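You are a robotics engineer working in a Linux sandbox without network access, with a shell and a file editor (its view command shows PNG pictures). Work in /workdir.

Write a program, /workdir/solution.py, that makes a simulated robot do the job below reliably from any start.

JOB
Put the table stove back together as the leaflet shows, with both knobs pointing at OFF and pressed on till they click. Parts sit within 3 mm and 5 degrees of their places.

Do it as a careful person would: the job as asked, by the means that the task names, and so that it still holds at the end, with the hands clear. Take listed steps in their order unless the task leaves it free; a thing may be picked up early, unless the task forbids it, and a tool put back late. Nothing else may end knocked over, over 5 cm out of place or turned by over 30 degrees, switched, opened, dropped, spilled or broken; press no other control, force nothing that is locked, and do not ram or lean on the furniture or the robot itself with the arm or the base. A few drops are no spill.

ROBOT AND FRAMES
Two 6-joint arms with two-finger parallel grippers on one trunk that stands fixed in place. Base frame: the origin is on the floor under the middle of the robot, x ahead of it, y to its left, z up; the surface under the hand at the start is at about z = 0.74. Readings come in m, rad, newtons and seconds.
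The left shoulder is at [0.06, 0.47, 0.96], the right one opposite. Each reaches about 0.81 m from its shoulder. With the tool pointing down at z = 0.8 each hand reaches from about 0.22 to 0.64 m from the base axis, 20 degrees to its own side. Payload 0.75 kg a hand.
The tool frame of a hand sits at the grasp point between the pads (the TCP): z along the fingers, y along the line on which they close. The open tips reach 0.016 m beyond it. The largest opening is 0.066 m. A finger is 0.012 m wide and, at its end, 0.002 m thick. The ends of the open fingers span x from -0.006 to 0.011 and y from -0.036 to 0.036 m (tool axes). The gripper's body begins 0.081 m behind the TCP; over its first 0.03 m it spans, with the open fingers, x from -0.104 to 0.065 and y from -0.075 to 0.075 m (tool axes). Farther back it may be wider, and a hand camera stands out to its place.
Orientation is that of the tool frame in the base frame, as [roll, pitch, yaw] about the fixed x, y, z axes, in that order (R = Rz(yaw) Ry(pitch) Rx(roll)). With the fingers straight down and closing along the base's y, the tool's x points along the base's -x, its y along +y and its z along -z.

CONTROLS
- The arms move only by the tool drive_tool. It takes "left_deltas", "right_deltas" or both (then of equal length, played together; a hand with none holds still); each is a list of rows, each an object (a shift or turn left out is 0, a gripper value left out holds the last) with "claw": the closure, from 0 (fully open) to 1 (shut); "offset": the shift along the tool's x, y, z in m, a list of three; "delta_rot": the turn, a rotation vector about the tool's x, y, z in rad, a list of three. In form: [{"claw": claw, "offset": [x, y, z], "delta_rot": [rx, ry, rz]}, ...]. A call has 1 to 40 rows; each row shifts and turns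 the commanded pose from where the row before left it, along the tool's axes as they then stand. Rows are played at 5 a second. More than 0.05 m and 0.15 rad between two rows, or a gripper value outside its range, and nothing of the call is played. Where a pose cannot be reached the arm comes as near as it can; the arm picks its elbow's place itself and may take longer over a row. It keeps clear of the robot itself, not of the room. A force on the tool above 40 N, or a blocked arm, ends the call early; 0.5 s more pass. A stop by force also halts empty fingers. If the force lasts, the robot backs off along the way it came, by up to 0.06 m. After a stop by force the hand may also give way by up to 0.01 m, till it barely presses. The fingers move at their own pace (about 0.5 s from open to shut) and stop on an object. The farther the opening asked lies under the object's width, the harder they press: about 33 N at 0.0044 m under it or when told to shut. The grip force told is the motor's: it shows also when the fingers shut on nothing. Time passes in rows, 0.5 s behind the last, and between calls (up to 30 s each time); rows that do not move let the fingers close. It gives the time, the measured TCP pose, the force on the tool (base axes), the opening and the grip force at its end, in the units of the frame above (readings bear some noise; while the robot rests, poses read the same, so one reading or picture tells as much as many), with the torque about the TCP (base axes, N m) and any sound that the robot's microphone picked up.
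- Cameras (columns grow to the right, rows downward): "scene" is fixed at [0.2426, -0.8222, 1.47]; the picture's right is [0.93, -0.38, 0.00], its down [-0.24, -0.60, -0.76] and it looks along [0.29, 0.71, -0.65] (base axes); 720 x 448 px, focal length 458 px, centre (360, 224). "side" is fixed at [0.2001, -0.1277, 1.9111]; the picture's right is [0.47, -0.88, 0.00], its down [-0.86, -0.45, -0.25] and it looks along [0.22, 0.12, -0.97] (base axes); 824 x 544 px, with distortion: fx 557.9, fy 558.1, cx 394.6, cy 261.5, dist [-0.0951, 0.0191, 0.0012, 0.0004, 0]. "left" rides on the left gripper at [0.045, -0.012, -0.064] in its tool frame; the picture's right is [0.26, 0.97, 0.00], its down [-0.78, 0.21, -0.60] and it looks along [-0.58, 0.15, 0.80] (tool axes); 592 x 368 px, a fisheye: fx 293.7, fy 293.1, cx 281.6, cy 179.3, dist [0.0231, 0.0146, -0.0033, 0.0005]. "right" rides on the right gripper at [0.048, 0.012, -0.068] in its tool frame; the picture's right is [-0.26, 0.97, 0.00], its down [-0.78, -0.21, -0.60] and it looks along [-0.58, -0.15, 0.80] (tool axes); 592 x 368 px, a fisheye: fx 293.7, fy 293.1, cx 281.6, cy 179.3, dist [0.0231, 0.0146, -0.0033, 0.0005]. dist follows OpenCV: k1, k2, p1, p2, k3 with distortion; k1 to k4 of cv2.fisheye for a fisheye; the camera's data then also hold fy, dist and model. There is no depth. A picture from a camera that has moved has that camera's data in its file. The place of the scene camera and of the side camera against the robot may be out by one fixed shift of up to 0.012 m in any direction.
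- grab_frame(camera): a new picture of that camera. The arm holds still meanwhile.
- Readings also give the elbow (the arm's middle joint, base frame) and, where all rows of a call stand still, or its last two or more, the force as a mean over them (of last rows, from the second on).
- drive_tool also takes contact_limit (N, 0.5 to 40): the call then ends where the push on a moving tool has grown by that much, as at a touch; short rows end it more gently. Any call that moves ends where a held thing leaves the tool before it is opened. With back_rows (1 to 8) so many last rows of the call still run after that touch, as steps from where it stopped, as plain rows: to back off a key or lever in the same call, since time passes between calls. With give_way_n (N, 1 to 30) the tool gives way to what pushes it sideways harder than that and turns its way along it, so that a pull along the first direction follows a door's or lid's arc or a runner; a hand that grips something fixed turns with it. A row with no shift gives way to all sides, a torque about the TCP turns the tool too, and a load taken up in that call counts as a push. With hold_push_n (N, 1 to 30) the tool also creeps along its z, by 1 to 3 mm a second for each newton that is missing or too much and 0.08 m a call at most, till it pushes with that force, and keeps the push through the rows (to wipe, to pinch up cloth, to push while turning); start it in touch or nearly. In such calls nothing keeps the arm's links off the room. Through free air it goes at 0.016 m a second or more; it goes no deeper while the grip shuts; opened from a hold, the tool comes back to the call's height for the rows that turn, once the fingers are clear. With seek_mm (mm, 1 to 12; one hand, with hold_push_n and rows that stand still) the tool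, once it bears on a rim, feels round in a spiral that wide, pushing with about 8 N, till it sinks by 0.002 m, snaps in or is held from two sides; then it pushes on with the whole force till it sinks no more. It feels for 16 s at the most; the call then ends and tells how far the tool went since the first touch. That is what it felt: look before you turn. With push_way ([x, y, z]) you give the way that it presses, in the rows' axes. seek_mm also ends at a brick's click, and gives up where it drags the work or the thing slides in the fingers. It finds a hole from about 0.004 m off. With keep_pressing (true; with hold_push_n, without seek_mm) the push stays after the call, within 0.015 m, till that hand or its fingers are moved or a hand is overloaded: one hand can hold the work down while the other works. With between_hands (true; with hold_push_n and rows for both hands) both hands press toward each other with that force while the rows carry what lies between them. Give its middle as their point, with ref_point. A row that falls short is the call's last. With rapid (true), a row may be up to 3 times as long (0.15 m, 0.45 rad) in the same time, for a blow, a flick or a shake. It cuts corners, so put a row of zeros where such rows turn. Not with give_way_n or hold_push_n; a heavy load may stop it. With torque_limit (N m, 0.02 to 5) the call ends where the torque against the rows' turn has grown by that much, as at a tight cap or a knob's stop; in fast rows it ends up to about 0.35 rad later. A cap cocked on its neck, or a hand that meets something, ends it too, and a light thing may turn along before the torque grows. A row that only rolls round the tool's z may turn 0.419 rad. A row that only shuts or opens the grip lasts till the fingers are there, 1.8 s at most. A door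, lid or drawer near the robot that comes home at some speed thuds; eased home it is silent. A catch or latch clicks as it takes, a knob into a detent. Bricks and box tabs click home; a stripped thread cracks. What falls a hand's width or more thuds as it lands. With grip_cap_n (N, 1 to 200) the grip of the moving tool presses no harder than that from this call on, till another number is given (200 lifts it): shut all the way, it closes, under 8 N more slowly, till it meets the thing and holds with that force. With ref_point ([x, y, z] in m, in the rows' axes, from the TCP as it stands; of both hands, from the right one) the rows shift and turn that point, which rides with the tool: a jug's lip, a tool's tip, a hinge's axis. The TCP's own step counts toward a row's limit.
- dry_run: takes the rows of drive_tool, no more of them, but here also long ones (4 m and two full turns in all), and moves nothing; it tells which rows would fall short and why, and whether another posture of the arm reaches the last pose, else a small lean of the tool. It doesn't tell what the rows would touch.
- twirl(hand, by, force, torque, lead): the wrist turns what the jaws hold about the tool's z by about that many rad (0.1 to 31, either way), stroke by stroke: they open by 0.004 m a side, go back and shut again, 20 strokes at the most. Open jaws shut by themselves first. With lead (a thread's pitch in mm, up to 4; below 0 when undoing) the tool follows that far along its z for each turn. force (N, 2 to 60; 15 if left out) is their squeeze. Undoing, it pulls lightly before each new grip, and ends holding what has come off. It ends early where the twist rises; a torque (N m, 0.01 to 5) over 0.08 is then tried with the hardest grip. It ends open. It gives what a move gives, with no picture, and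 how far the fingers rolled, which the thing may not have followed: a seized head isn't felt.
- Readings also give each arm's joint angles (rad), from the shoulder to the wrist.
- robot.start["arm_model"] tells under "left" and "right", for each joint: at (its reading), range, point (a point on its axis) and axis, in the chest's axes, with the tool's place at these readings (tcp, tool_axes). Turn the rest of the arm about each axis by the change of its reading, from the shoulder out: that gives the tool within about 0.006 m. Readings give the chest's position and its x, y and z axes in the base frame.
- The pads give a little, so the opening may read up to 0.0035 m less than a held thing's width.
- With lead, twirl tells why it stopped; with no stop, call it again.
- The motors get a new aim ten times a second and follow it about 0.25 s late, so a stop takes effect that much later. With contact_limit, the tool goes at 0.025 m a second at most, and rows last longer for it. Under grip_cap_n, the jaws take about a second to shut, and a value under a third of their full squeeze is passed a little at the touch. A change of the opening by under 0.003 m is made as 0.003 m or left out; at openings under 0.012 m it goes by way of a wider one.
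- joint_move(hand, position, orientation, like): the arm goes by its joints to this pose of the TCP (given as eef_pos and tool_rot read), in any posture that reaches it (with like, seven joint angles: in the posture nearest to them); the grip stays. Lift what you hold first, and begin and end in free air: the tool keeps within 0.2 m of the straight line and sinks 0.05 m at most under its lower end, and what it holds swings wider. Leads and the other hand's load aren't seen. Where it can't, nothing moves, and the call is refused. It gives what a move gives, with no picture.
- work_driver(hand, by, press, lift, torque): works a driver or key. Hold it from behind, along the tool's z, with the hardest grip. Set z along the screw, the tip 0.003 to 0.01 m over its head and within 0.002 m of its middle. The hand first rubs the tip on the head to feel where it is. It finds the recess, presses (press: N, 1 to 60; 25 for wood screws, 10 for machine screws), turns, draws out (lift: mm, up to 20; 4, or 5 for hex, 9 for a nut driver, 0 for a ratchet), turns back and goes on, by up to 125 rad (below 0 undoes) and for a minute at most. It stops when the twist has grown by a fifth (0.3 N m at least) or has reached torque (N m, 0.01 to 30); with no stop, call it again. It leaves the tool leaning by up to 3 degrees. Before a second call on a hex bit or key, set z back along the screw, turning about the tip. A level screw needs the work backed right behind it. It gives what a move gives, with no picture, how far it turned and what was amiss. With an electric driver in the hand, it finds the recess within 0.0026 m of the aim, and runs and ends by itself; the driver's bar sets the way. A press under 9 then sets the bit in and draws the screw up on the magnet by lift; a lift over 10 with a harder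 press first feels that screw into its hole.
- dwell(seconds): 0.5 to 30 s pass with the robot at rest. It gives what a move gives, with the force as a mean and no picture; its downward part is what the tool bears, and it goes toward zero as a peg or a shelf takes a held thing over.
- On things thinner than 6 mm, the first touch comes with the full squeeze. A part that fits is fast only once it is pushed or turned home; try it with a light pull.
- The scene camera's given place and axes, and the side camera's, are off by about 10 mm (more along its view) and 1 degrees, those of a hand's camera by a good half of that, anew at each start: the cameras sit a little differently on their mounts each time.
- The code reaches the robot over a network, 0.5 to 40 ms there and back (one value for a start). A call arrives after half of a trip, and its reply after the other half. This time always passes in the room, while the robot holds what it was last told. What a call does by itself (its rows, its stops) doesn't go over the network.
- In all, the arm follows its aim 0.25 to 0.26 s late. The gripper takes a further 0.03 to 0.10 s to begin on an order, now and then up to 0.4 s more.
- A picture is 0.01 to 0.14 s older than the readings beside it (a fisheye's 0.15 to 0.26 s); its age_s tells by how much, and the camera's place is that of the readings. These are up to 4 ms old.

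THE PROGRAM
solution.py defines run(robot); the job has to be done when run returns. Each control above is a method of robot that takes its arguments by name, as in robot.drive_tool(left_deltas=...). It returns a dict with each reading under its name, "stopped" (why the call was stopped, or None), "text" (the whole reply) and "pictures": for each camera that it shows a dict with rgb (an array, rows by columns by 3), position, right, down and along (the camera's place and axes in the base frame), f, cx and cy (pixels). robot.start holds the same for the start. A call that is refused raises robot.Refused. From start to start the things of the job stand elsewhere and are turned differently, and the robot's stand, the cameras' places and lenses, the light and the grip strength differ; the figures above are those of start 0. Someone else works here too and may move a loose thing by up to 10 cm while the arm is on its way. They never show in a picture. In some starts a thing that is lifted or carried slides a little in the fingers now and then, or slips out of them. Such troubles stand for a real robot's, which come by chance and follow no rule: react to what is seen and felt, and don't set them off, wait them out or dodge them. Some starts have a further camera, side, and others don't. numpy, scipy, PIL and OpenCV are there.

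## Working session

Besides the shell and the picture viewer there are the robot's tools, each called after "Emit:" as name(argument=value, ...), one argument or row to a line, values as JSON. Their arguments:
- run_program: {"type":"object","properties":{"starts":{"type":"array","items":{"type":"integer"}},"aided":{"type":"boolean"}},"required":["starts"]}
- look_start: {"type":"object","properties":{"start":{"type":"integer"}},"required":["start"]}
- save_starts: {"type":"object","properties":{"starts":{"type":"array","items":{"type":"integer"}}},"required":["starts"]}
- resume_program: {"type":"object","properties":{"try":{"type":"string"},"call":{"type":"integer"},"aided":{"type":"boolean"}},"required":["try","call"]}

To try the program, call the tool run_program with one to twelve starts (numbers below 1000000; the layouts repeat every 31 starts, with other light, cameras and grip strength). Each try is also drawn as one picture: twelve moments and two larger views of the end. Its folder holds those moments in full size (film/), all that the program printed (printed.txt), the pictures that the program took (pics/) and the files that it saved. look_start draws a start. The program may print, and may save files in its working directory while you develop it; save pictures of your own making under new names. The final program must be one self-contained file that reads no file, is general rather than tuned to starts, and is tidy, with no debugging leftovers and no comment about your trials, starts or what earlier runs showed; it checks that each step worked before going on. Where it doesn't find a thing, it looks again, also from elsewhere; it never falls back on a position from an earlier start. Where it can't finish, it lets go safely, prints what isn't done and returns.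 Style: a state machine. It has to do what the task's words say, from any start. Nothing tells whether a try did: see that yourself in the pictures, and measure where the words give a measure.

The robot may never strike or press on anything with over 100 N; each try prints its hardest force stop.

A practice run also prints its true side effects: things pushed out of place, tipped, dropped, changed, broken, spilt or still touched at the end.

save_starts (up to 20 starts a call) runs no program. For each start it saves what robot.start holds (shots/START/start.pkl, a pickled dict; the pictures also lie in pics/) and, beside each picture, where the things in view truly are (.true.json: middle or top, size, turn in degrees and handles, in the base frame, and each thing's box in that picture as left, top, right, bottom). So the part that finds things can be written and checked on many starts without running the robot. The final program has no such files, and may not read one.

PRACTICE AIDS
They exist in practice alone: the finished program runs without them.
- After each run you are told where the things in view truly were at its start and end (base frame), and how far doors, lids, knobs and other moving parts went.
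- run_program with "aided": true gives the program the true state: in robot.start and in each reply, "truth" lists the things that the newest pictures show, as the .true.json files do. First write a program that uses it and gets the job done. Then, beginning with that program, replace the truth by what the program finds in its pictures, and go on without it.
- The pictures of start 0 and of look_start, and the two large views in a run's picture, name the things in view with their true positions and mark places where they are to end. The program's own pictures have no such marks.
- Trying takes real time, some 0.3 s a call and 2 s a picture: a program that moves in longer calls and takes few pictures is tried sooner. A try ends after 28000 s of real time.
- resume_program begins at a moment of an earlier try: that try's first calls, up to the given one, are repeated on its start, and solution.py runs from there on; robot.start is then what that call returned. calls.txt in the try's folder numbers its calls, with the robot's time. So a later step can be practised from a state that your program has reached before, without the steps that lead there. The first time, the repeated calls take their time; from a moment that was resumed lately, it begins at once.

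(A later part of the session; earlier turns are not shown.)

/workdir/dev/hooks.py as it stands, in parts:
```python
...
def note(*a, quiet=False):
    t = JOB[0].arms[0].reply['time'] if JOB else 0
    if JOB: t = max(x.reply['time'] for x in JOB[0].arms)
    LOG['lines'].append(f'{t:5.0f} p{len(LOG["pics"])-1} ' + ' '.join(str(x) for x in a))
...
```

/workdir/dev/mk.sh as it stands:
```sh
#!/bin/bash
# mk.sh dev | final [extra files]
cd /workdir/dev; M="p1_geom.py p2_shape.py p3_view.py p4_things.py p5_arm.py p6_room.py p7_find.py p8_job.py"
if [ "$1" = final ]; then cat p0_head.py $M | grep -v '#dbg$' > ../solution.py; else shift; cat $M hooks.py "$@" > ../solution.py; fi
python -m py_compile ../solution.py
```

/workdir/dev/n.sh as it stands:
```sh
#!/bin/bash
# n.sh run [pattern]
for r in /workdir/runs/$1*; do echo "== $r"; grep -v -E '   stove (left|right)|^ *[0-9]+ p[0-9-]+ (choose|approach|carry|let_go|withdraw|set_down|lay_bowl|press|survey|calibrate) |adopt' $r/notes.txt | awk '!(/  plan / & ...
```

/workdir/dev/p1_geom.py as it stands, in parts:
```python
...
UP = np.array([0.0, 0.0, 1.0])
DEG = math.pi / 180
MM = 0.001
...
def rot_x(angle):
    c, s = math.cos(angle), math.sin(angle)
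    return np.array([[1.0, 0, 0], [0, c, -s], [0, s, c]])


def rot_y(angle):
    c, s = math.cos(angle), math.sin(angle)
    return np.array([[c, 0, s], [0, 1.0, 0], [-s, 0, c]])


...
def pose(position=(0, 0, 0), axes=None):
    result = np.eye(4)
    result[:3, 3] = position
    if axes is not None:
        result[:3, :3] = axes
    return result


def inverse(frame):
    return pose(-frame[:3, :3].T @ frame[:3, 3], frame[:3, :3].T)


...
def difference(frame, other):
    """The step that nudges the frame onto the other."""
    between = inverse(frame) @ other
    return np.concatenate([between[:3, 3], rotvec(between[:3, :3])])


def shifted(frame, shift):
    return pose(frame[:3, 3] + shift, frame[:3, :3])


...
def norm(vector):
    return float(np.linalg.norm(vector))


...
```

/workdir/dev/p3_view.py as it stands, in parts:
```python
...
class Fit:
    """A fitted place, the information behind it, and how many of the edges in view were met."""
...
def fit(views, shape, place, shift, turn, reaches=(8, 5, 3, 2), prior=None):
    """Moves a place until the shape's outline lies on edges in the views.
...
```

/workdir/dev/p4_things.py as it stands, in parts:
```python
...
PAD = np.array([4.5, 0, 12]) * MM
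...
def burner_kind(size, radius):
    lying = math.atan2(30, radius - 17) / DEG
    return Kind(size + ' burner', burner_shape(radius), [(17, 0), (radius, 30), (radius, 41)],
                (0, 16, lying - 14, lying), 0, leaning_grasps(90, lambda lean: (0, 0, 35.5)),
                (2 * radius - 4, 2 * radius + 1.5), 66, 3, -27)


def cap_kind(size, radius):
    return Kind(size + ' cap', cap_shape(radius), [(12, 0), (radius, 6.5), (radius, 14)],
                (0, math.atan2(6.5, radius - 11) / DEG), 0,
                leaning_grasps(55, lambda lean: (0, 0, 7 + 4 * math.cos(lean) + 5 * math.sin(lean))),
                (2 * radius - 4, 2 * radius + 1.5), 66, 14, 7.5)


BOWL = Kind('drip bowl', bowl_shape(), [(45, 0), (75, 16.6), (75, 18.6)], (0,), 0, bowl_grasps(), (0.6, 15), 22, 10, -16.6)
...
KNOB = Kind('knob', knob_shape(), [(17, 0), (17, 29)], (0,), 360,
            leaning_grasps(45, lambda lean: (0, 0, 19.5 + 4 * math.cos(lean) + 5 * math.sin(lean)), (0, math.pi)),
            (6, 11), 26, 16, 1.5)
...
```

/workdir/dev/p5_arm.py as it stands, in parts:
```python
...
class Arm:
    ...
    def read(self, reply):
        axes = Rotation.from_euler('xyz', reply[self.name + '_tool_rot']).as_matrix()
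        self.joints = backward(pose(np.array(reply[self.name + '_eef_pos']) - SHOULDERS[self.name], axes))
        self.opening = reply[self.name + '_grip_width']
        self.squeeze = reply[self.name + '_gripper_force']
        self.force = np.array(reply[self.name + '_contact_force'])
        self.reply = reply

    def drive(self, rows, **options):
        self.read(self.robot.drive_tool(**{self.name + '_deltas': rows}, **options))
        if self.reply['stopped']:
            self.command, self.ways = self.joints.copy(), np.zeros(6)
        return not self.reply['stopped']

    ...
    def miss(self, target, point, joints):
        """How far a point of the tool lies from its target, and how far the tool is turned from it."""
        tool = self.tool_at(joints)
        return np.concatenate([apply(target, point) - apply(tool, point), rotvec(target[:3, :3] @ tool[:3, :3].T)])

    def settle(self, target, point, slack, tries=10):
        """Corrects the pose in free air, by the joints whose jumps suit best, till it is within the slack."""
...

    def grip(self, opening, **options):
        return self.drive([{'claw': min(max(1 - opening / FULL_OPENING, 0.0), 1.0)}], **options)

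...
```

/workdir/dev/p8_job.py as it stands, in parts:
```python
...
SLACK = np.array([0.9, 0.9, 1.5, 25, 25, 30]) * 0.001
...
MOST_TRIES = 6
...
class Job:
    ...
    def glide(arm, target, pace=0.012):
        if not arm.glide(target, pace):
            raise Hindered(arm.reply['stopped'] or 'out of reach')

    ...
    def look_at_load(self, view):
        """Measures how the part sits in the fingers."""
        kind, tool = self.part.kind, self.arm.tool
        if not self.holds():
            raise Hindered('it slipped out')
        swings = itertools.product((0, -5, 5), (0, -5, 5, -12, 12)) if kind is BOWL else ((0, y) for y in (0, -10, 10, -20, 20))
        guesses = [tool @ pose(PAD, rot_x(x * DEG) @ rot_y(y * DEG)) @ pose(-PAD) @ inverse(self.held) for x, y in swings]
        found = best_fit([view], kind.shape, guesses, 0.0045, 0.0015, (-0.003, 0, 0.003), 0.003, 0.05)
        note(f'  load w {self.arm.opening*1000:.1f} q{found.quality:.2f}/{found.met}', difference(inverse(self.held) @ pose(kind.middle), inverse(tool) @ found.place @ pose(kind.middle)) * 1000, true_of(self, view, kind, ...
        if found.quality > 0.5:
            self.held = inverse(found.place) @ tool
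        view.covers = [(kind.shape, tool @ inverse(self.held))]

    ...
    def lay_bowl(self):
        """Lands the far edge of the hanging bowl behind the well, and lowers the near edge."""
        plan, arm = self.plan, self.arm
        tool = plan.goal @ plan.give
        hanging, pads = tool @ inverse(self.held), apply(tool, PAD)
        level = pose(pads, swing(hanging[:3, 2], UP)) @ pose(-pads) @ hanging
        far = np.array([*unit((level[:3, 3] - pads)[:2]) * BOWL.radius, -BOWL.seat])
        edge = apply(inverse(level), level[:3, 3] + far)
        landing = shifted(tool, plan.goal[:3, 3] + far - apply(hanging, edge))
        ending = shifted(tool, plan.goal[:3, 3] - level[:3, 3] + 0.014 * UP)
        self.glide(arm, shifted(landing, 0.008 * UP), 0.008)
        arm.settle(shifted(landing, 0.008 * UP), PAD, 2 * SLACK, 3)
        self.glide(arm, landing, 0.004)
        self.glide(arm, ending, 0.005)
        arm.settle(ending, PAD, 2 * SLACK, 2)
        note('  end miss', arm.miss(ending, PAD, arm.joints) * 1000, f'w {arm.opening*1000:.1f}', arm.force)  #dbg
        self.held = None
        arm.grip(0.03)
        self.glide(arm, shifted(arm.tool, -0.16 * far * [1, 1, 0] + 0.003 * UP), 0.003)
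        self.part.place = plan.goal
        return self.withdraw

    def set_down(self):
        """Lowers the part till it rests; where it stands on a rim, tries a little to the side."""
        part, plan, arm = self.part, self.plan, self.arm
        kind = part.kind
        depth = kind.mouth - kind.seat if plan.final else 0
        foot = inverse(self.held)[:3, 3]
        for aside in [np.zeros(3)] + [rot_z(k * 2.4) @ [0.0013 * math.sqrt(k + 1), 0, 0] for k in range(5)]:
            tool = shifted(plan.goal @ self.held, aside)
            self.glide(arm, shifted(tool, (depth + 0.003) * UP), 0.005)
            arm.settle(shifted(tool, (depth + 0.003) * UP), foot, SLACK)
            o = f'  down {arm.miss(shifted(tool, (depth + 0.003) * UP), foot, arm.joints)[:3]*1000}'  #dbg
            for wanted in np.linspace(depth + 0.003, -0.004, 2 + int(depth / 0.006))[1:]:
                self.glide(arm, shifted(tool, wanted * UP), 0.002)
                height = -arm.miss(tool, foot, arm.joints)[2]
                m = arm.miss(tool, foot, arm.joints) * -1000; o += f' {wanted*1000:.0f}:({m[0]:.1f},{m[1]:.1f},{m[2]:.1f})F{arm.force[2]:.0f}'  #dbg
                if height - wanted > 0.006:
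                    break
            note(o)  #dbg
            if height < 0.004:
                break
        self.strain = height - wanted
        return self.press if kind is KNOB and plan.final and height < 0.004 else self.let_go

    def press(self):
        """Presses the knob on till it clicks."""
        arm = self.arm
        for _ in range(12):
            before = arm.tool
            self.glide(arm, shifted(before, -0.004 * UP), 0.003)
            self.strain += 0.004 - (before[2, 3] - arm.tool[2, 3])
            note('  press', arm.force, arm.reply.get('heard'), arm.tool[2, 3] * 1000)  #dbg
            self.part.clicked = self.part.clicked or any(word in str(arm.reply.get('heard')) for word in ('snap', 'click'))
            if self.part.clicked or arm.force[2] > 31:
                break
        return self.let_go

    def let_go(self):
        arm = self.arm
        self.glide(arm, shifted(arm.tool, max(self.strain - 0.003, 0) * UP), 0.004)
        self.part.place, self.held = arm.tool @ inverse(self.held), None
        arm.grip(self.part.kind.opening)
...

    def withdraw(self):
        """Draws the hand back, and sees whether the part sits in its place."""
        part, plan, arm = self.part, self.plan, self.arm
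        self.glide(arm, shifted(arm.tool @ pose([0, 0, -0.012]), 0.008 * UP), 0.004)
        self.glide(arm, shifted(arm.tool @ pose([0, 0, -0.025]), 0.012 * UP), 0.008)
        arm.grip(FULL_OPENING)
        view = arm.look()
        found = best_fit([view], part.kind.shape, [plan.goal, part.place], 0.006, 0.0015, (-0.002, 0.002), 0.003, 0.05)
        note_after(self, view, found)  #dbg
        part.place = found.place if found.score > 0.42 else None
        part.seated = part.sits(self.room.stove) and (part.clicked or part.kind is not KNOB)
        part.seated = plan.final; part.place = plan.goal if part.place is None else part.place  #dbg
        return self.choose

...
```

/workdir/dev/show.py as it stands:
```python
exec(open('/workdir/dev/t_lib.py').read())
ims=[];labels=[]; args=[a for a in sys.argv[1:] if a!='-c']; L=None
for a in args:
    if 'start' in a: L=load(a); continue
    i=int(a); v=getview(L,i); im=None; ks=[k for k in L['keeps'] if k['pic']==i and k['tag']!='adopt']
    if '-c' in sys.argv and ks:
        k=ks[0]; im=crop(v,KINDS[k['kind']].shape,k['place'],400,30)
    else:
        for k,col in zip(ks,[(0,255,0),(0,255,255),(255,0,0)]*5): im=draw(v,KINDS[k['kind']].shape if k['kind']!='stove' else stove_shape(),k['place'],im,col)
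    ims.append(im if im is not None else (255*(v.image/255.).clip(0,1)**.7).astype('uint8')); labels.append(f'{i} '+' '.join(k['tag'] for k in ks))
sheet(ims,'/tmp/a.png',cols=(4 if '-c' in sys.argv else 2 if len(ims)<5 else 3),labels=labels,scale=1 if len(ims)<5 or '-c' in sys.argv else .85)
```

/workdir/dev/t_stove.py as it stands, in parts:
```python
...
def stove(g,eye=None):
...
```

View /tmp/a.png

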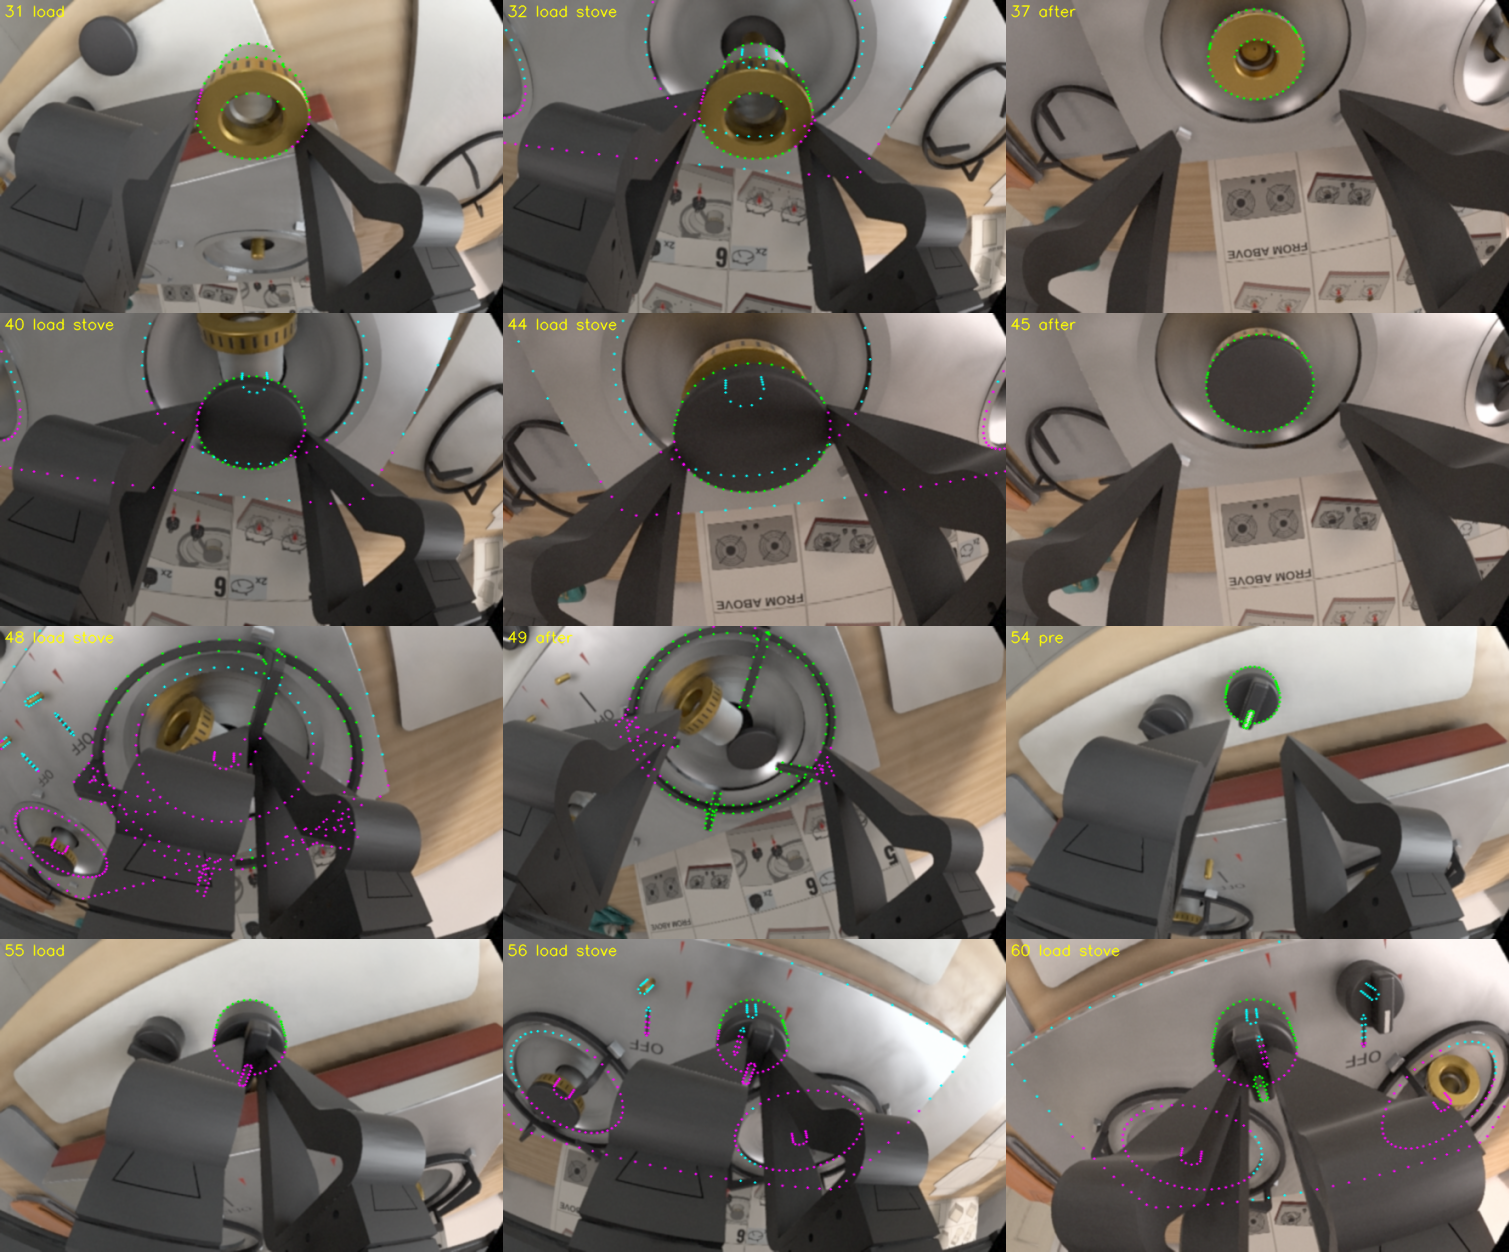

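```bash
cd /workdir/dev
python - <<'E'
s=open('p4_things.py').read()
s=s.replace("66, 3, -27)","66, 2.5, -23)").replace("66, 14, 7.5)","66, 17.8, 11)")
open('p4_things.py','w').write(s)
s=open('p5_arm.py').read()
s=s.replace('''    def grip(self, opening, **options):''','''    def seek(self, force):
        """Presses straight down, feeling round for the hole."""
        down = -self.tool[2, :3]
        self.drive([{'offset': [0, 0, 0]}] * 3, hold_push_n=force, seek_mm=4, push_way=down.tolist())
        note('  seek', self.reply['text'][:400].replace('\\n', ' '))  #dbg
        self.command, self.ways = self.joints.copy(), np.zeros(6)

    def grip(self, opening, **options):''')
open('p5_arm.py','w').write(s)
s=open('p8_job.py').read()
old=s[s.index("        swings = itertools.product("):s.index("        note(f'  load w")]
new='''        expected, found, best = tool @ inverse(self.held), Fit(tool), -math.inf
        for slide, droop, swung in itertools.product((0, 3, 6, 10), (0, -5, 5) if kind is BOWL else (0,), (0, -8, 8, -18, 18)):
            guess = shifted(tool @ pose(PAD, rot_x(droop * DEG) @ rot_y(swung * DEG)) @ pose(-PAD) @ inverse(self.held), -slide * MM * UP)
            trial = fit([view], kind.shape, guess, (0.001, 0.001, 0.002), 0.035, (7, 5, 3, 2))
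            step = difference(expected @ pose(kind.middle), trial.place @ pose(kind.middle))
            worth = trial.score - 10 * norm(step[:3]) - 0.25 * norm(step[3:5])
            if worth > best:
                found, best = trial, worth
'''
s=s.replace(old,new)
old=s[s.index("    def set_down(self):"):s.index("    def withdraw(self):")]
new='''    def set_down(self):
        """Lowers the part to its goal; where it stands on a rim, feels for the hole."""
        kind, plan, arm = self.part.kind, self.plan, self.arm
        tool, foot = plan.goal @ self.held, inverse(self.held)[:3, 3]
        over = shifted(tool, ((kind.mouth - kind.seat if plan.final else 0) + 0.003) * UP)
        self.glide(arm, over, 0.005)
        arm.settle(over, foot, SLACK)
        o = f'  down {arm.miss(over, foot, arm.joints)[:3]*1000}'  #dbg

        def height():
            return -arm.miss(tool, foot, arm.joints)[2]

        stalls, self.strain = 0, 0
        while height() > 0.0025 and stalls < 2:
            before = height()
            step = min(before - 0.0005, 0.005)
            self.glide(arm, shifted(tool, (before - step) * UP), 0.002)
            stalls = stalls + 1 if before - height() < 0.001 else 0
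            m = arm.miss(tool, foot, arm.joints) * -1000; o += f' ({m[0]:.1f},{m[1]:.1f},{m[2]:.1f})F{arm.force[2]:.0f}'  #dbg
        note(o)  #dbg
        if height() > 0.0045 and plan.final:
            arm.seek(8)
            note('  sought', arm.miss(tool, foot, arm.joints) * -1000, arm.force)  #dbg
        if height() > 0.0045:
            self.glide(arm, shifted(arm.tool, 0.015 * UP), 0.004)
            self.part.tries += 1
            return self.carry if self.part.tries < MOST_TRIES else self.let_go
        if kind is KNOB and plan.final:
            return self.press
        arm.settle(shifted(tool, (max(height(), 0) + 0.0005) * UP), foot, SLACK * [1, 1, 1.3, 1, 1, 1], 6)
        note('  rest', arm.miss(tool, foot, arm.joints) * -1000, arm.force)  #dbg
        return self.let_go

    def press(self):
        """Presses the knob on till it clicks."""
        arm, strain = self.arm, 0
        for _ in range(12):
            before = arm.tool
            self.glide(arm, shifted(before, -0.004 * UP), 0.003)
            strain += 0.004 - (before[2, 3] - arm.tool[2, 3])
            self.part.clicked = self.part.clicked or any(word in str(arm.reply.get('heard')) for word in ('snap', 'click'))
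            if self.part.clicked or arm.force[2] > 31:
                break
        note('  press', arm.force, strain * 1000)  #dbg
        self.glide(arm, shifted(arm.tool, strain * UP), 0.004)
        return self.let_go

    def let_go(self):
        arm = self.arm
        self.part.place, self.held = arm.tool @ inverse(self.held), None
        arm.grip(self.part.kind.opening)
        return self.withdraw

'''
s=s.replace(old,new)
s=s.replace("        part.seated = plan.final; part.place = plan.goal if part.place is None else part.place  #dbg\n","")
s=s.replace("f'w {arm.opening*1000:.1f}', arm.force)  #dbg","f'w {arm.opening*1000:.1f}', arm.force, 'far', self.room.stove[:3, :3].T @ far * 1000)  #dbg")
open('p8_job.py','w').write(s)
E
./mk.sh dev
```

```text
(no output)
```

Emit:
run_program(
  starts=[1,2,5,17],
  aided=true,
)

```text
start 1: the program ran to its end; ended at 770 s after 519 calls; force stops 0; side effects: none; picture: runs/021_start1/film.png
truly, at the start (base frame, m): table stove middle [0.56, 0.0, 0.782], turned -90.0 degrees; drip bowl middle [0.364, 0.4, 0.757], turned -98.0 degrees; pan support middle [0.641, 0.361, 0.767], turned 2.0 degrees; small burner middle [0.325, 0.242, 0.76], turned 127.0 degrees; small burner cap middle [0.348, 0.137, 0.755], turned -19.0 degrees; drip bowl middle [0.41, -0.365, 0.757], turned -90.0 degrees; pan support middle [0.642, -0.352, 0.767], turned -91.0 degrees; large burner middle [0.391, -0.234, 0.763], turned -135.0 degrees; large burner cap middle [0.371, -0.086, 0.755], turned -89.0 degrees; stove knob middle [0.368, 0.035, 0.762], turned -124.0 degrees; stove knob middle [0.37, -0.027, 0.762], turned -54.0 degrees; narrow white board middle [0.369, 0.004, 0.744], turned -89.0 degrees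; long grey board middle [0.51, -0.365, 0.744], turned -90.0 degrees; long white board middle [0.508, 0.381, 0.744], turned -88.0 degrees
truly, at the end (base frame, m): table stove middle [0.56, 0.0, 0.782], turned -90.0 degrees; drip bowl middle [0.587, 0.123, 0.8], turned 107.0 degrees; pan support middle [0.586, 0.122, 0.827], turned -45.0 degrees; small burner middle [0.586, 0.123, 0.805], turned -104.0 degrees; small burner cap middle [0.586, 0.122, 0.826], turned -59.0 degrees; drip bowl middle [0.586, -0.12, 0.8], turned -140.0 degrees; pan support middle [0.585, -0.122, 0.827], turned -45.0 degrees; large burner middle [0.586, -0.122, 0.805], turned -5.0 degrees; large burner cap middle [0.585, -0.123, 0.826], turned -89.0 degrees; stove knob middle [0.464, 0.033, 0.824], turned -91.0 degrees; stove knob middle [0.464, -0.033, 0.824], turned -90.0 degrees; white cake box right front ear middle [0.411, 0.65, 0.741], turned to -0.0 degrees (shut 90.0, open 0.0); long white board middle [0.509, 0.381, 0.744], turned -88.0 degrees; long grey board middle [0.51, -0.365, 0.744], turned -90.0 degrees; white cake box right side middle [0.518, 0.65, 0.741], turned to -0.0 degrees (shut 90.0, open 0.0); white cake box inner wall middle [0.358, 0.76, 0.741], turned to -0.0 degrees (shut 90.0, open 0.0)
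truly, parts that move: white cake box right side turns from 90 (shut) to 0 (open) degrees: -0 at the start, -0 to -0 on the way, -0 at the end; white cake box right front ear turns from 90 (shut) to 0 (open) degrees: -0 at the start, -0 to -0 on the way, -0 at the end; white cake box inner wall turns from 90 (shut) to 0 (open) degrees: -0 at the start, -0 to -0 on the way, -0 at the end; white cake box right back ear turns from 90 (shut) to 0 (open) degrees: 0 at the start, 0 to 0 on the way, 0 at the end; white cake box right lid wing turns from 90 (shut) to 0 (open) degrees: 0 at the start, 0 to 0 on the way, 0 at the end
tries [1, 1, 1, 1, 1, 1, 1, 1, 1, 1] cpu 74

start 2: the program ran to its end; ended at 832 s after 555 calls; force stops 0; side effects: none; picture: runs/021_start2/film.png
truly, at the start (base frame, m): table stove middle [0.61, -0.05, 0.782], turned -90.0 degrees; drip bowl middle [0.479, 0.446, 0.757], turned -162.0 degrees; pan support middle [0.753, 0.387, 0.765], turned 125.0 degrees; small burner middle [0.407, 0.186, 0.76], turned 140.0 degrees; small burner cap middle [0.366, 0.051, 0.751], turned -133.0 degrees; drip bowl middle [0.46, -0.415, 0.757], turned -90.0 degrees; pan support middle [0.648, -0.415, 0.767], turned -45.0 degrees; large burner middle [0.403, -0.298, 0.766], turned -151.0 degrees; large burner cap middle [0.415, -0.14, 0.755], turned -90.0 degrees; stove knob middle [0.415, -0.019, 0.762], turned -125.0 degrees; stove knob middle [0.415, -0.081, 0.762], turned -55.0 degrees; narrow white board middle [0.415, -0.05, 0.744], turned -90.0 degrees; long white board middle [0.599, 0.339, 0.744], turned -99.0 degrees
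truly, at the end (base frame, m): table stove middle [0.61, -0.05, 0.782], turned -90.0 degrees; drip bowl middle [0.637, 0.072, 0.8], turned 76.0 degrees; pan support middle [0.635, 0.072, 0.827], turned 45.0 degrees; small burner middle [0.636, 0.073, 0.805], turned -46.0 degrees; small burner cap middle [0.635, 0.073, 0.826], turned 0.0 degrees; drip bowl middle [0.636, -0.17, 0.8], turned -135.0 degrees; pan support middle [0.638, -0.172, 0.827], turned -45.0 degrees; large burner middle [0.636, -0.172, 0.805], turned -15.0 degrees; large burner cap middle [0.635, -0.173, 0.826], turned -107.0 degrees; stove knob middle [0.514, -0.017, 0.824], turned -89.0 degrees; stove knob middle [0.514, -0.083, 0.824], turned -90.0 degrees; white cake box right front ear middle [0.461, 0.6, 0.741], turned to -0.0 degrees (shut 90.0, open 0.0); long grey board middle [0.56, -0.415, 0.744], turned -90.0 degrees; white cake box inner wall middle [0.408, 0.71, 0.741], turned to -0.0 degrees (shut 90.0, open 0.0); white cake box wall top middle [0.435, 0.71, 0.741], turned to -0.0 degrees (shut 90.0, open 0.0); white cake box front wall middle [0.462, 0.71, 0.741], turned to -0.0 degrees (shut 90.0, open 0.0)
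truly, parts that move: white cake box right side turns from 90 (shut) to 0 (open) degrees: -0 at the start, -0 to -0 on the way, -0 at the end; white cake box right back ear turns from 90 (shut) to 0 (open) degrees: 0 at the start, 0 to 0 on the way, 0 at the end; white cake box right front ear turns from 90 (shut) to 0 (open) degrees: -0 at the start, -0 to -0 on the way, -0 at the end; white cake box inner wall turns from 90 (shut) to 0 (open) degrees: -0 at the start, -0 to -0 on the way, -0 at the end; white cake box wall top turns from 90 (shut) to 0 (open) degrees: -0 at the start, -0 to -0 on the way, -0 at the end; white cake box front wall turns from 90 (shut) to 0 (open) degrees: -0 at the start, -0 to -0 on the way, -0 at the end; white cake box right lid wing turns from 90 (shut) to 0 (open) degrees: 0 at the start, 0 to 0 on the way, 0 at the end
right large cap: stopped in row 5 (right hand): the held thing left the tool; the commanded pose is now the measured one
tries [1, 1, 2, 1, 1, 2, 1, 1, 1, 1] cpu 77

start 5: the program ran to its end; ended at 740 s after 502 calls; force stops 0; side effects: none; picture: runs/021_start5/film.png
truly, at the start (base frame, m): table stove middle [0.56, 0.0, 0.782], turned -90.0 degrees; drip bowl middle [0.405, 0.395, 0.757], turned -87.0 degrees; pan support middle [0.637, 0.466, 0.766], turned -17.0 degrees; small burner middle [0.361, 0.196, 0.768], turned 83.0 degrees; small burner cap middle [0.348, 0.127, 0.755], turned -84.0 degrees; drip bowl middle [0.373, -0.428, 0.757], turned 179.0 degrees; pan support middle [0.598, -0.365, 0.767], turned -45.0 degrees; large burner middle [0.345, -0.237, 0.763], turned -11.0 degrees; large burner cap middle [0.365, -0.09, 0.755], turned -90.0 degrees; stove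 knob middle [0.365, 0.031, 0.762], turned -125.0 degrees; stove knob middle [0.365, -0.031, 0.762], turned -55.0 degrees; narrow white board middle [0.365, 0.0, 0.744], turned -90.0 degrees; long white board middle [0.505, 0.4, 0.744], turned -87.0 degrees
truly, at the end (base frame, m): table stove middle [0.56, 0.0, 0.782], turned -90.0 degrees; drip bowl middle [0.587, 0.12, 0.8], turned -23.0 degrees; pan support middle [0.586, 0.122, 0.827], turned -45.0 degrees; small burner middle [0.586, 0.122, 0.805], turned 52.0 degrees; small burner cap middle [0.586, 0.122, 0.826], turned -112.0 degrees; drip bowl middle [0.586, -0.12, 0.8], turned 85.0 degrees; pan support middle [0.585, -0.121, 0.827], turned -45.0 degrees; large burner middle [0.586, -0.122, 0.805], turned 74.0 degrees; large burner cap middle [0.587, -0.123, 0.826], turned -109.0 degrees; stove knob middle [0.464, 0.033, 0.824], turned -90.0 degrees; stove knob middle [0.464, -0.033, 0.824], turned -89.0 degrees; white cake box right front ear middle [0.411, 0.649, 0.741], turned to -0.0 degrees (shut 90.0, open 0.0); long white board middle [0.505, 0.4, 0.744], turned -87.0 degrees; long grey board middle [0.51, -0.365, 0.744], turned -90.0 degrees; white cake box right side middle [0.518, 0.649, 0.741], turned to -0.0 degrees (shut 90.0, open 0.0); white cake box inner wall middle [0.358, 0.76, 0.741], turned to -0.0 degrees (shut 90.0, open 0.0)
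truly, parts that move: white cake box right side turns from 90 (shut) to 0 (open) degrees: -0 at the start, -0 to -0 on the way, -0 at the end; white cake box right back ear turns from 90 (shut) to 0 (open) degrees: 0 at the start, 0 to 0 on the way, 0 at the end; white cake box right front ear turns from 90 (shut) to 0 (open) degrees: -0 at the start, -0 to -0 on the way, -0 at the end; white cake box inner wall turns from 90 (shut) to 0 (open) degrees: -0 at the start, -0 to -0 on the way, -0 at the end; white cake box front wall turns from 90 (shut) to 0 (open) degrees: -0 at the start, -0 to -0 on the way, -0 at the end; white cake box right lid wing turns from 90 (shut) to 0 (open) degrees: 0 at the start, 0 to 0 on the way, 0 at the end
tries [1, 1, 1, 1, 2, 1, 1, 1, 1, 1] cpu 75

start 17: the program ran to its end; ended at 1207 s after 661 calls; force stops 0; side effects: none; picture: runs/021_start17/film.png
truly, at the start (base frame, m): table stove middle [0.556, -0.048, 0.782], turned -91.0 degrees; drip bowl middle [0.389, 0.34, 0.757], turned -74.0 degrees; pan support middle [0.647, 0.364, 0.767], turned -69.0 degrees; small burner middle [0.311, 0.17, 0.764], turned 24.0 degrees; small burner cap middle [0.373, 0.055, 0.755], turned 99.0 degrees; drip bowl middle [0.41, -0.415, 0.757], turned -90.0 degrees; pan support middle [0.598, -0.415, 0.767], turned -45.0 degrees; large burner middle [0.333, -0.22, 0.768], turned -14.0 degrees; large burner cap middle [0.365, -0.14, 0.755], turned -90.0 degrees; stove knob middle [0.365, -0.019, 0.762], turned -125.0 degrees; stove knob middle [0.365, -0.081, 0.762], turned -55.0 degrees; narrow white board middle [0.365, -0.05, 0.744], turned -90.0 degrees; long white board middle [0.532, 0.345, 0.744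], turned -86.0 degrees; long grey board middle [0.51, -0.415, 0.744], turned -90.0 degrees
truly, at the end (base frame, m): table stove middle [0.556, -0.048, 0.782], turned -91.0 degrees; drip bowl middle [0.584, 0.072, 0.8], turned 45.0 degrees; pan support middle [0.647, 0.364, 0.767], turned -69.0 degrees; small burner middle [0.584, 0.073, 0.805], turned 142.0 degrees; small burner cap middle [0.373, 0.055, 0.755], turned 99.0 degrees; drip bowl middle [0.579, -0.168, 0.8], turned -117.0 degrees; pan support middle [0.598, -0.415, 0.767], turned -45.0 degrees; large burner middle [0.333, -0.22, 0.768], turned -14.0 degrees; large burner cap middle [0.365, -0.14, 0.755], turned -90.0 degrees; stove knob middle [0.365, -0.019, 0.762], turned -125.0 degrees; stove knob middle [0.365, -0.081, 0.762], turned -55.0 degrees; white cake box right front ear middle [0.411, 0.599, 0.741], turned to -0.0 degrees (shut 90.0, open 0.0); long grey board middle [0.51, -0.415, 0.744], turned -90.0 degrees; white cake box inner wall middle [0.358, 0.71, 0.741], turned to -0.0 degrees (shut 90.0, open 0.0); white cake box wall top middle [0.385, 0.71, 0.741], turned to -0.0 degrees (shut 90.0, open 0.0); white cake box right side middle [0.518, 0.599, 0.741], turned to -0.0 degrees (shut 90.0, open 0.0)
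truly, parts that move: white cake box right side turns from 90 (shut) to 0 (open) degrees: -0 at the start, -0 to -0 on the way, -0 at the end; white cake box right back ear turns from 90 (shut) to 0 (open) degrees: 0 at the start, 0 to 0 on the way, 0 at the end; white cake box right front ear turns from 90 (shut) to 0 (open) degrees: -0 at the start, -0 to -0 on the way, -0 at the end; white cake box inner wall turns from 90 (shut) to 0 (open) degrees: -0 at the start, -0 to -0 on the way, -0 at the end; white cake box wall top turns from 90 (shut) to 0 (open) degrees: -0 at the start, -0 to -0 on the way, -0 at the end
not done: the right large burner is not in its place
not done: the left small cap is not in its place
not done: the right large cap is not in its place
not done: the left pan support is not in its place
not done: the right pan support is not in its place
not done: the left knob is not in its place
not done: the right knob is not in its place
tries [1, 1, 2, 6, 0, 0, 0, 0, 0, 0] cpu 311
```

```bash
cd /workdir; grep adopt runs/021_start17/notes.txt | head -20 | cut -c1-140; dev/n.sh 021_start17 | cut -c1-220 | head -70
```

```text
  148 p21   adopt left pan support s0.81 q0.88/158 at [ 80.  414.3 -41.1] tilt 0
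  148 p21   adopt right large cap s0.81 q0.92/96 at [-219.7 -176.9  -28.1] tilt 7
  148 p21   adopt right pan support s0.80 q0.88/127 at [  48.2 -367.2  -40.7] tilt 0
  148 p21   adopt left small cap s0.78 q1.00/52 at [-184.6   98.7  -54.4] tilt 1
  148 p21   adopt left drip bowl s0.78 q0.83/190 at [-141.3 -370.1  -49.3] tilt 0
  148 p21   adopt left knob s0.73 q0.80/129 at [-192.9   24.7  -44.7] tilt 2
  148 p21   adopt right drip bowl s0.68 q0.71/246 at [-178.3  384.1  -51.1] tilt 1
  148 p21   adopt right knob s0.65 q0.71/122 at [-191.6  -36.8  -45.1] tilt 6
  315 p34   adopt left small burner s0.61 q0.69/77 at [-258.2  209.9  -46.8] tilt 21
  382 p42   adopt left small burner s0.53 q0.62/58 at [-251.7  212.8  -45.9] tilt 17
  772 p86   adopt right large burner s0.52 q0.69/33 at [-29.  133.5  23.3] tilt 19
 1044 p117   adopt right large burner s0.55 q0.72/34 at [-37.4 137.6  23.6] tilt 11
== /workdir/runs/021_start17
p21 plan left cost 0.17 lean 26>35 final True
p22 pre left drip bowl s0.66 q0.79/63 at [-176. 383.6 -52.] tilt 0 moved [2.2 -0.6 -0.9]
p22 plan left cost 0.18 lean 25>35 final True
p22 take left drip bowl
p22 miss [0.3 -0.5 0.2 -1.8 -2.1 -3.4]
p22 closed 11.5 28
p23 load w 5.3 q0.74/49 [-9.8 -3.4 2. 6.8 24.1 110.5] TRUE [2.1 0.2 0.8] tilt 26 yaw 26 z -24
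p24 load w 5.3 q0.77/50 [0.7 0.6 -0.9 -0.3 -1.6 -0.] TRUE [2.7 0.1 1.] tilt 18 yaw 135 z 12
p24 stove q0.48/26 [-2. -0.1 -1.1]
p24 end miss [-0.8 0.1 -1.1 5.9 0.2 0.1] w 6.5 [-6.3 3.5 4.2] far [47.1 -58.3 16.6]
p25 after q0.82/89 [-2.1 -1.3 -0.7] tilt 0.5 yaw -150.0 TRUE [0.7 -1.9 -0.7] tilt 0 yaw 136 z -17
p25 plan right cost 0.15 lean 25>35 final True
p26 pre right drip bowl s0.80 q0.98/64 at [-139.8 -370.2 -51.5] tilt 1 moved [1.5 -0.2 -2.2]
p26 plan right cost 0.16 lean 26>35 final True
p26 take right drip bowl
p26 miss [-0.8 0.2 -0.2 2.1 -0.6 1.6]
p26 closed 11.2 28
p27 load w 5.3 q0.89/41 [-6.4 -0.1 0.4 20.6 15. 110.] TRUE [0. -0.5 1.8] tilt 26 yaw 6 z -21
p28 load w 5.3 q0.63/29 [-0. -0.3 -1.2 -3. -3. 0.] TRUE [0.3 -0.7 1.6] tilt 18 yaw -25 z 11
p28 stove q0.59/27 [-0.1 0.4 -0.9]
p28 end miss [-0.6 -0.5 0.5 -4.2 2.1 0.5] w 6.5 [3.1 1.7 3.7] far [5.2 74.8 16.6]
p29 after q0.88/76 [-0.3 1.9 0.3] tilt 0.4 yaw -10.0 TRUE [-0.1 2.8 -0.7] tilt 0 yaw -26 z -17
p29 find left small burner
p34 plan left cost 0.57 lean 9>30 final True
p35 pre left small burner s0.31 q0.37/26 at [-250.8 206.9 -49.9] tilt 88 moved [7.4 -3.3 -3.1]
p35 find left small burner
p42 plan left cost 0.88 lean 19>25 final True
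p43 pre left small burner s0.72 q0.87/65 at [-249.6 209.9 -44.2] tilt 18 moved [2. -3. 1.7]
p43 plan left cost 0.89 lean 19>25 final True
p43 take left small burner
p43 miss [-0. -0.2 -0.8 4. 2.6 -3.4]
p43 closed 45.0 28
p44 load w 45.0 q0.94/61 [-0.1 1.7 0.2 -12.3 2.6 -0.] TRUE [1.3 3.5 -0.2] tilt 17 yaw 115 z -27
p45 load w 45.0 q0.95/62 [-0. -1.8 -0. 6.6 2.7 -0.] TRUE [-0.1 -0.2 -0.8] tilt 0 yaw -127 z 19
p45 stove q1.00/19 [-0. 0.2 0.7]
p45 down [0.6 -0.8 0.4] (1.7,-0.6,25.8)F2 (0.3,0.8,17.5)F-3 (-0.4,1.6,16.7)F2 (-0.4,1.7,9.9)F3 (-0.4,0.8,5.5)F3 (0.3,1.0,0.8)F4
p45 rest [0.5 -0.1 0.4 -1.6 -0.3 -1.6] [-11. 11. 2.]
p46 after q0.91/69 [0.7 -0.4 -0.4] tilt 0.2 yaw -40.1 TRUE [0.7 -0.9 -0.5] tilt 0 yaw -127 z -23
p46 find right large burner
p60 find right large burner
p74 find right large burner
p86 plan right cost 2.64 lean 42>55 final True
p87 pre right large burner s0.21 q0.26/17 at [-23. 129. 27.] tilt 54 moved [5.8 -4.7 3.8]
p87 find right large burner
p103 find right large burner
p117 plan right cost 1.90 lean 41>50 final True
p118 pre right large burner s0.22 q0.27/22 at [-27.9 130.2 23.7] tilt 66 moved [9.3 -7.7 0.2]
p118 find right large burner
p134 finish right large burner
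```

```bash
cd /workdir; dev/n.sh 021_start[125] 'seek|sought|!!.*stopped|end miss|after' | grep -v start17 | cut -c1-420 | head -60
```

```text
== /workdir/runs/021_start1
p24 end miss [-0.9 1.1 -0.2 -6. 7.7 3.4] w 8.0 [0.7 -0.9 5.3] far [73.2 16.3 16.6]
p25 after q0.83/103 [0.2 -0.5 1.2] tilt 0.5 yaw -80.0 TRUE [1.8 0.6 -0.7] tilt 0 yaw -163 z -17
p34 end miss [-0.1 -0.7 -0.4 -8.9 -7.2 -3.6] w 7.4 [-1.6 0.5 4.4] far [26.6 70.1 16.6]
p35 after q0.90/83 [-0.6 1. -1.] tilt 0.4 yaw -20.0 TRUE [0.8 2.4 -0.7] tilt 0 yaw -50 z -17
p39 after q0.91/64 [0.1 -0.4 -0.1] tilt 0.3 yaw -40.0 TRUE [0.8 0.6 -0.5] tilt 0 yaw -14 z -23
p43 after q0.89/48 [0.9 0.2 -0.4] tilt 0.3 yaw 60.0 TRUE [0.8 0.4 -0.5] tilt 0 yaw 85 z -23
p47 after q1.00/52 [0.3 -0.8 -0.1] tilt 1.0 yaw -40.1 TRUE [0.8 -0.4 -0.] tilt 0 yaw 31 z 11
p51 after q0.86/42 [-0.9 -1. -0.1] tilt 0.8 yaw 40.0 TRUE [-0.2 -0.6 -0.] tilt 0 yaw 1 z 11
p55 after q0.79/101 [0.7 -1. 0.7] tilt 0.3 yaw -45.2 TRUE [0.8 -0.4 -0.] tilt 0 yaw 45 z 0
p59 after q0.80/104 [-0.8 -1.1 0.7] tilt 0.3 yaw 45.2 TRUE [-0.2 0.4 -0.] tilt 0 yaw 45 z 0
p63 after q0.80/51 [-0.2 0.1 0.1] tilt 0.6 yaw -0.9 TRUE [0.8 -0.1 -0.] tilt 0 yaw -1 z 1
p66 !! right stopped in row 3 (right hand): it sank and bears again, or is held from two sides; the commanded pose is now the measured one None
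p66 seek time: 750.4 left_eef_pos: [0.3083, 0.4653, 1.0263] left_tool_rot: [-3.138, 0.017, -3.081] left_contact_force: [-0.5, 0.1, 0.8] left_mean force: [0.3, 0.3, 0.17] left_moment: [0.01, -0.01, -0.07] left_grip_width: 0.0659 left_gripper_force: 0.0 left_joint angles: [0.017, -0.37, 0.0, 2.059, 0.002, 1.436, 0.077] left_elbow: [0.007, 0.4711, 1.2611] right_eef_pos: [0.462, -0.0275, 0.85] right_tool_rot: 
p66 sought [-0.1 0.5 1. 4.7 -15.7 3.3] [-7.4 -10.8 -0.1]
p67 after q0.84/54 [-0.1 -0.1 -0.] tilt 0.4 yaw -0.3 TRUE [0.8 0.1 -0.] tilt 0 yaw 0 z 1
p24 end miss [-0.8 0.1 -1.1 5.9 0.2 0.1] w 6.5 [-6.3 3.5 4.2] far [47.1 -58.3 16.6]
p25 after q0.82/89 [-2.1 -1.3 -0.7] tilt 0.5 yaw -150.0 TRUE [0.7 -1.9 -0.7] tilt 0 yaw 136 z -17
p28 end miss [-0.6 -0.5 0.5 -4.2 2.1 0.5] w 6.5 [3.1 1.7 3.7] far [5.2 74.8 16.6]
p29 after q0.88/76 [-0.3 1.9 0.3] tilt 0.4 yaw -10.0 TRUE [-0.1 2.8 -0.7] tilt 0 yaw -26 z -17
p46 after q0.91/69 [0.7 -0.4 -0.4] tilt 0.2 yaw -40.1 TRUE [0.7 -0.9 -0.5] tilt 0 yaw -127 z -23
== /workdir/runs/021_start2
p24 end miss [-1.1 1.5 -1. -0.1 3.9 -1.8] w 6.6 [-1.3 2.1 4.] far [69.1 -29.2 16.6]
p25 after q0.69/84 [1. -1.5 0.1] tilt 0.8 yaw -120.0 TRUE [1.8 -0.4 -0.7] tilt 0 yaw 166 z -17
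p28 end miss [0.6 1.3 1. 8.9 0.5 2.6] w 6.7 [-5. -2.2 3.7] far [33.8 67. 16.6]
p29 after q0.67/56 [0.2 2.7 -2.5] tilt 1.7 yaw -30.0 TRUE [0.8 2.4 -0.7] tilt 0 yaw -45 z -17
p33 after q0.86/66 [-0.2 -1.2 -0.] tilt 0.4 yaw -100.0 TRUE [1.2 1.1 0.5] tilt 0 yaw 5 z 0
p37 after q0.87/69 [1.3 -0.4 -0.6] tilt 0.1 yaw -30.0 TRUE [0.8 0.6 -0.5] tilt 0 yaw 45 z -23
p41 after q0.86/42 [0.2 0. -0.2] tilt 0.5 yaw 30.1 TRUE [0.8 0.4 -0.5] tilt 0 yaw 75 z -23
p45 after q0.65/34 [-0.1 0. 0.1] tilt 4.4 yaw -30.0 TRUE [-0.2 0.6 -0.] tilt 0 yaw 90 z 11
p46 !! right stopped in row 5 (right hand): the held thing left the tool; the commanded pose is now the measured one None
p52 after q0.86/36 [1.6 -1.5 -3.] tilt 0.8 yaw 30.0 TRUE [-0.2 -0.6 -0.] tilt 0 yaw -17 z 11
p56 after q0.81/124 [-0.5 -1.6 0.3] tilt 0.3 yaw -45.5 TRUE [-0.2 -0.4 -0.] tilt 0 yaw 135 z 0
p60 after q0.76/93 [2.5 -1. 0.9] tilt 0.3 yaw 45.9 TRUE [2.8 0.4 -0.] tilt 0 yaw 45 z 0
p64 after q0.88/56 [-1.1 -0. 0.7] tilt 3.4 yaw 0.0 TRUE [0.8 -0.1 -0.] tilt 0 yaw 1 z 1
p68 after q0.78/50 [-0.3 -0.2 0.4] tilt 0.8 yaw -0.3 TRUE [0.8 0.1 -0.] tilt 0 yaw 0 z 1
== /workdir/runs/021_start5
p24 end miss [-0.7 0.4 -1.7 4.9 -12.6 -9.3] w 6.8 [-7.5 1.6 3.] far [17.7 -72.9 16.6]
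p25 after q0.71/64 [-0.5 -1.1 -0.1] tilt 0.6 yaw -160.0 TRUE [1.8 -2.4 -0.7] tilt 0 yaw 67 z -17
p28 end miss [-0.1 -0.8 0.1 5.8 3.3 2.5] w 6.7 [-2.2 0. 4.] far [18.4 72.7 16.6]
p29 after q0.81/69 [-0.8 1.7 1.6] tilt 0.3 yaw -20.0 TRUE [0.8 2.4 -0.7] tilt 0 yaw 175 z -17
p33 after q0.87/60 [0.1 0.2 -0.4] tilt 0.6 yaw -30.0 TRUE [0.8 -0.4 -0.5] tilt 0 yaw 142 z -23
p37 after q0.90/52 [0.7 0.5 -0.1] tilt 0.3 yaw 29.7 TRUE [0.8 0.4 -0.5] tilt 0 yaw 165 z -23
p44 after q1.00/52 [0. 0.2 0.1] tilt 0.9 yaw -29.8 TRUE [0.8 -0.4 -0.] tilt 0 yaw -22 z 11
p48 after q1.00/52 [0.8 -0.7 -0.7] tilt 0.9 yaw 30.0 TRUE [1.8 -0.6 -0.] tilt 0 yaw -19 z 11
p52 after q0.87/113 [-0.1 -0.3 1.2] tilt 0.2 yaw -45.2 TRUE [0.8 -0.4 -0.] tilt 0 yaw 45 z 0
p56 after q0.77/107 [-0.4 0.9 1.2] tilt 0.1 yaw 45.0 TRUE [-0.2 1.4 -0.] tilt 0 yaw 45 z 0
p59 !! left stopped in row 3 (left hand): it sank and bears again, or is held from two sides; the commanded pose is now the measured one None
p59 seek time: 658.8 left_eef_pos: [0.4645, 0.0328, 0.847] left_tool_rot: [3.112, 0.293, 3.099] left_contact_force: [-4.2, 5.6, 0.6] left_mean force: [-3.01, 2.2, 9.66] left_moment: [-0.13, -0.01, 0.0] left_grip_width: 0.0078 left_gripper_force: 32.5 left_joint angles: [0.904, 0.876, 0.0, 0.923, -0.26, 1.183, 0.946] left_elbow: [0.2259, 0.259, 1.1058] right_eef_pos: [0.2921, -0.4729, 1.0237] right_tool_rot
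p59 sought [0.9 -0.3 -0.1 1.2 -7.5 2.2] [-4.2 5.6 0.6]
p60 after q0.80/51 [-0.4 0.1 0.7] tilt 1.0 yaw -0.6 TRUE [0.8 -0.1 -0.] tilt 0 yaw 0 z 1
p63 !! right stopped in row 3 (right hand): it sank and bears again, or is held from two sides; the commanded pose is now the measured one None
p63 seek time: 717.3 left_eef_pos: [0.2984, 0.4682, 1.0238] left_tool_rot: [3.138, -0.023, 3.107] left_contact_force: [-0.2, 0.2, 1.4] left_mean force: [-0.71, 0.66, 0.3] left_moment: [-0.03, -0.01, -0.09] left_grip_width: 0.0657 left_gripper_force: 0.1 left_joint angles: [0.01, -0.375, 0.0, 2.072, -0.003, 1.47, -0.023] left_elbow: [0.005, 0.4709, 1.2611] right_eef_pos: [0.4682, -0.036, 0.8484] right_tool_
p63 sought [1. 0.5 0.7 1.7 -4.3 -3.3] [-6.7 -8.1 -0.5]
p64 after q0.83/53 [0.3 0.1 0.4] tilt 0.2 yaw 0.3 TRUE [0.8 0.1 -0.] tilt 0 yaw 1 z 1
```

```bash
cd /workdir/dev; python show.py 021_start17 12 13 14 17 18 19 35 43 87
```

```text
(no output)
```

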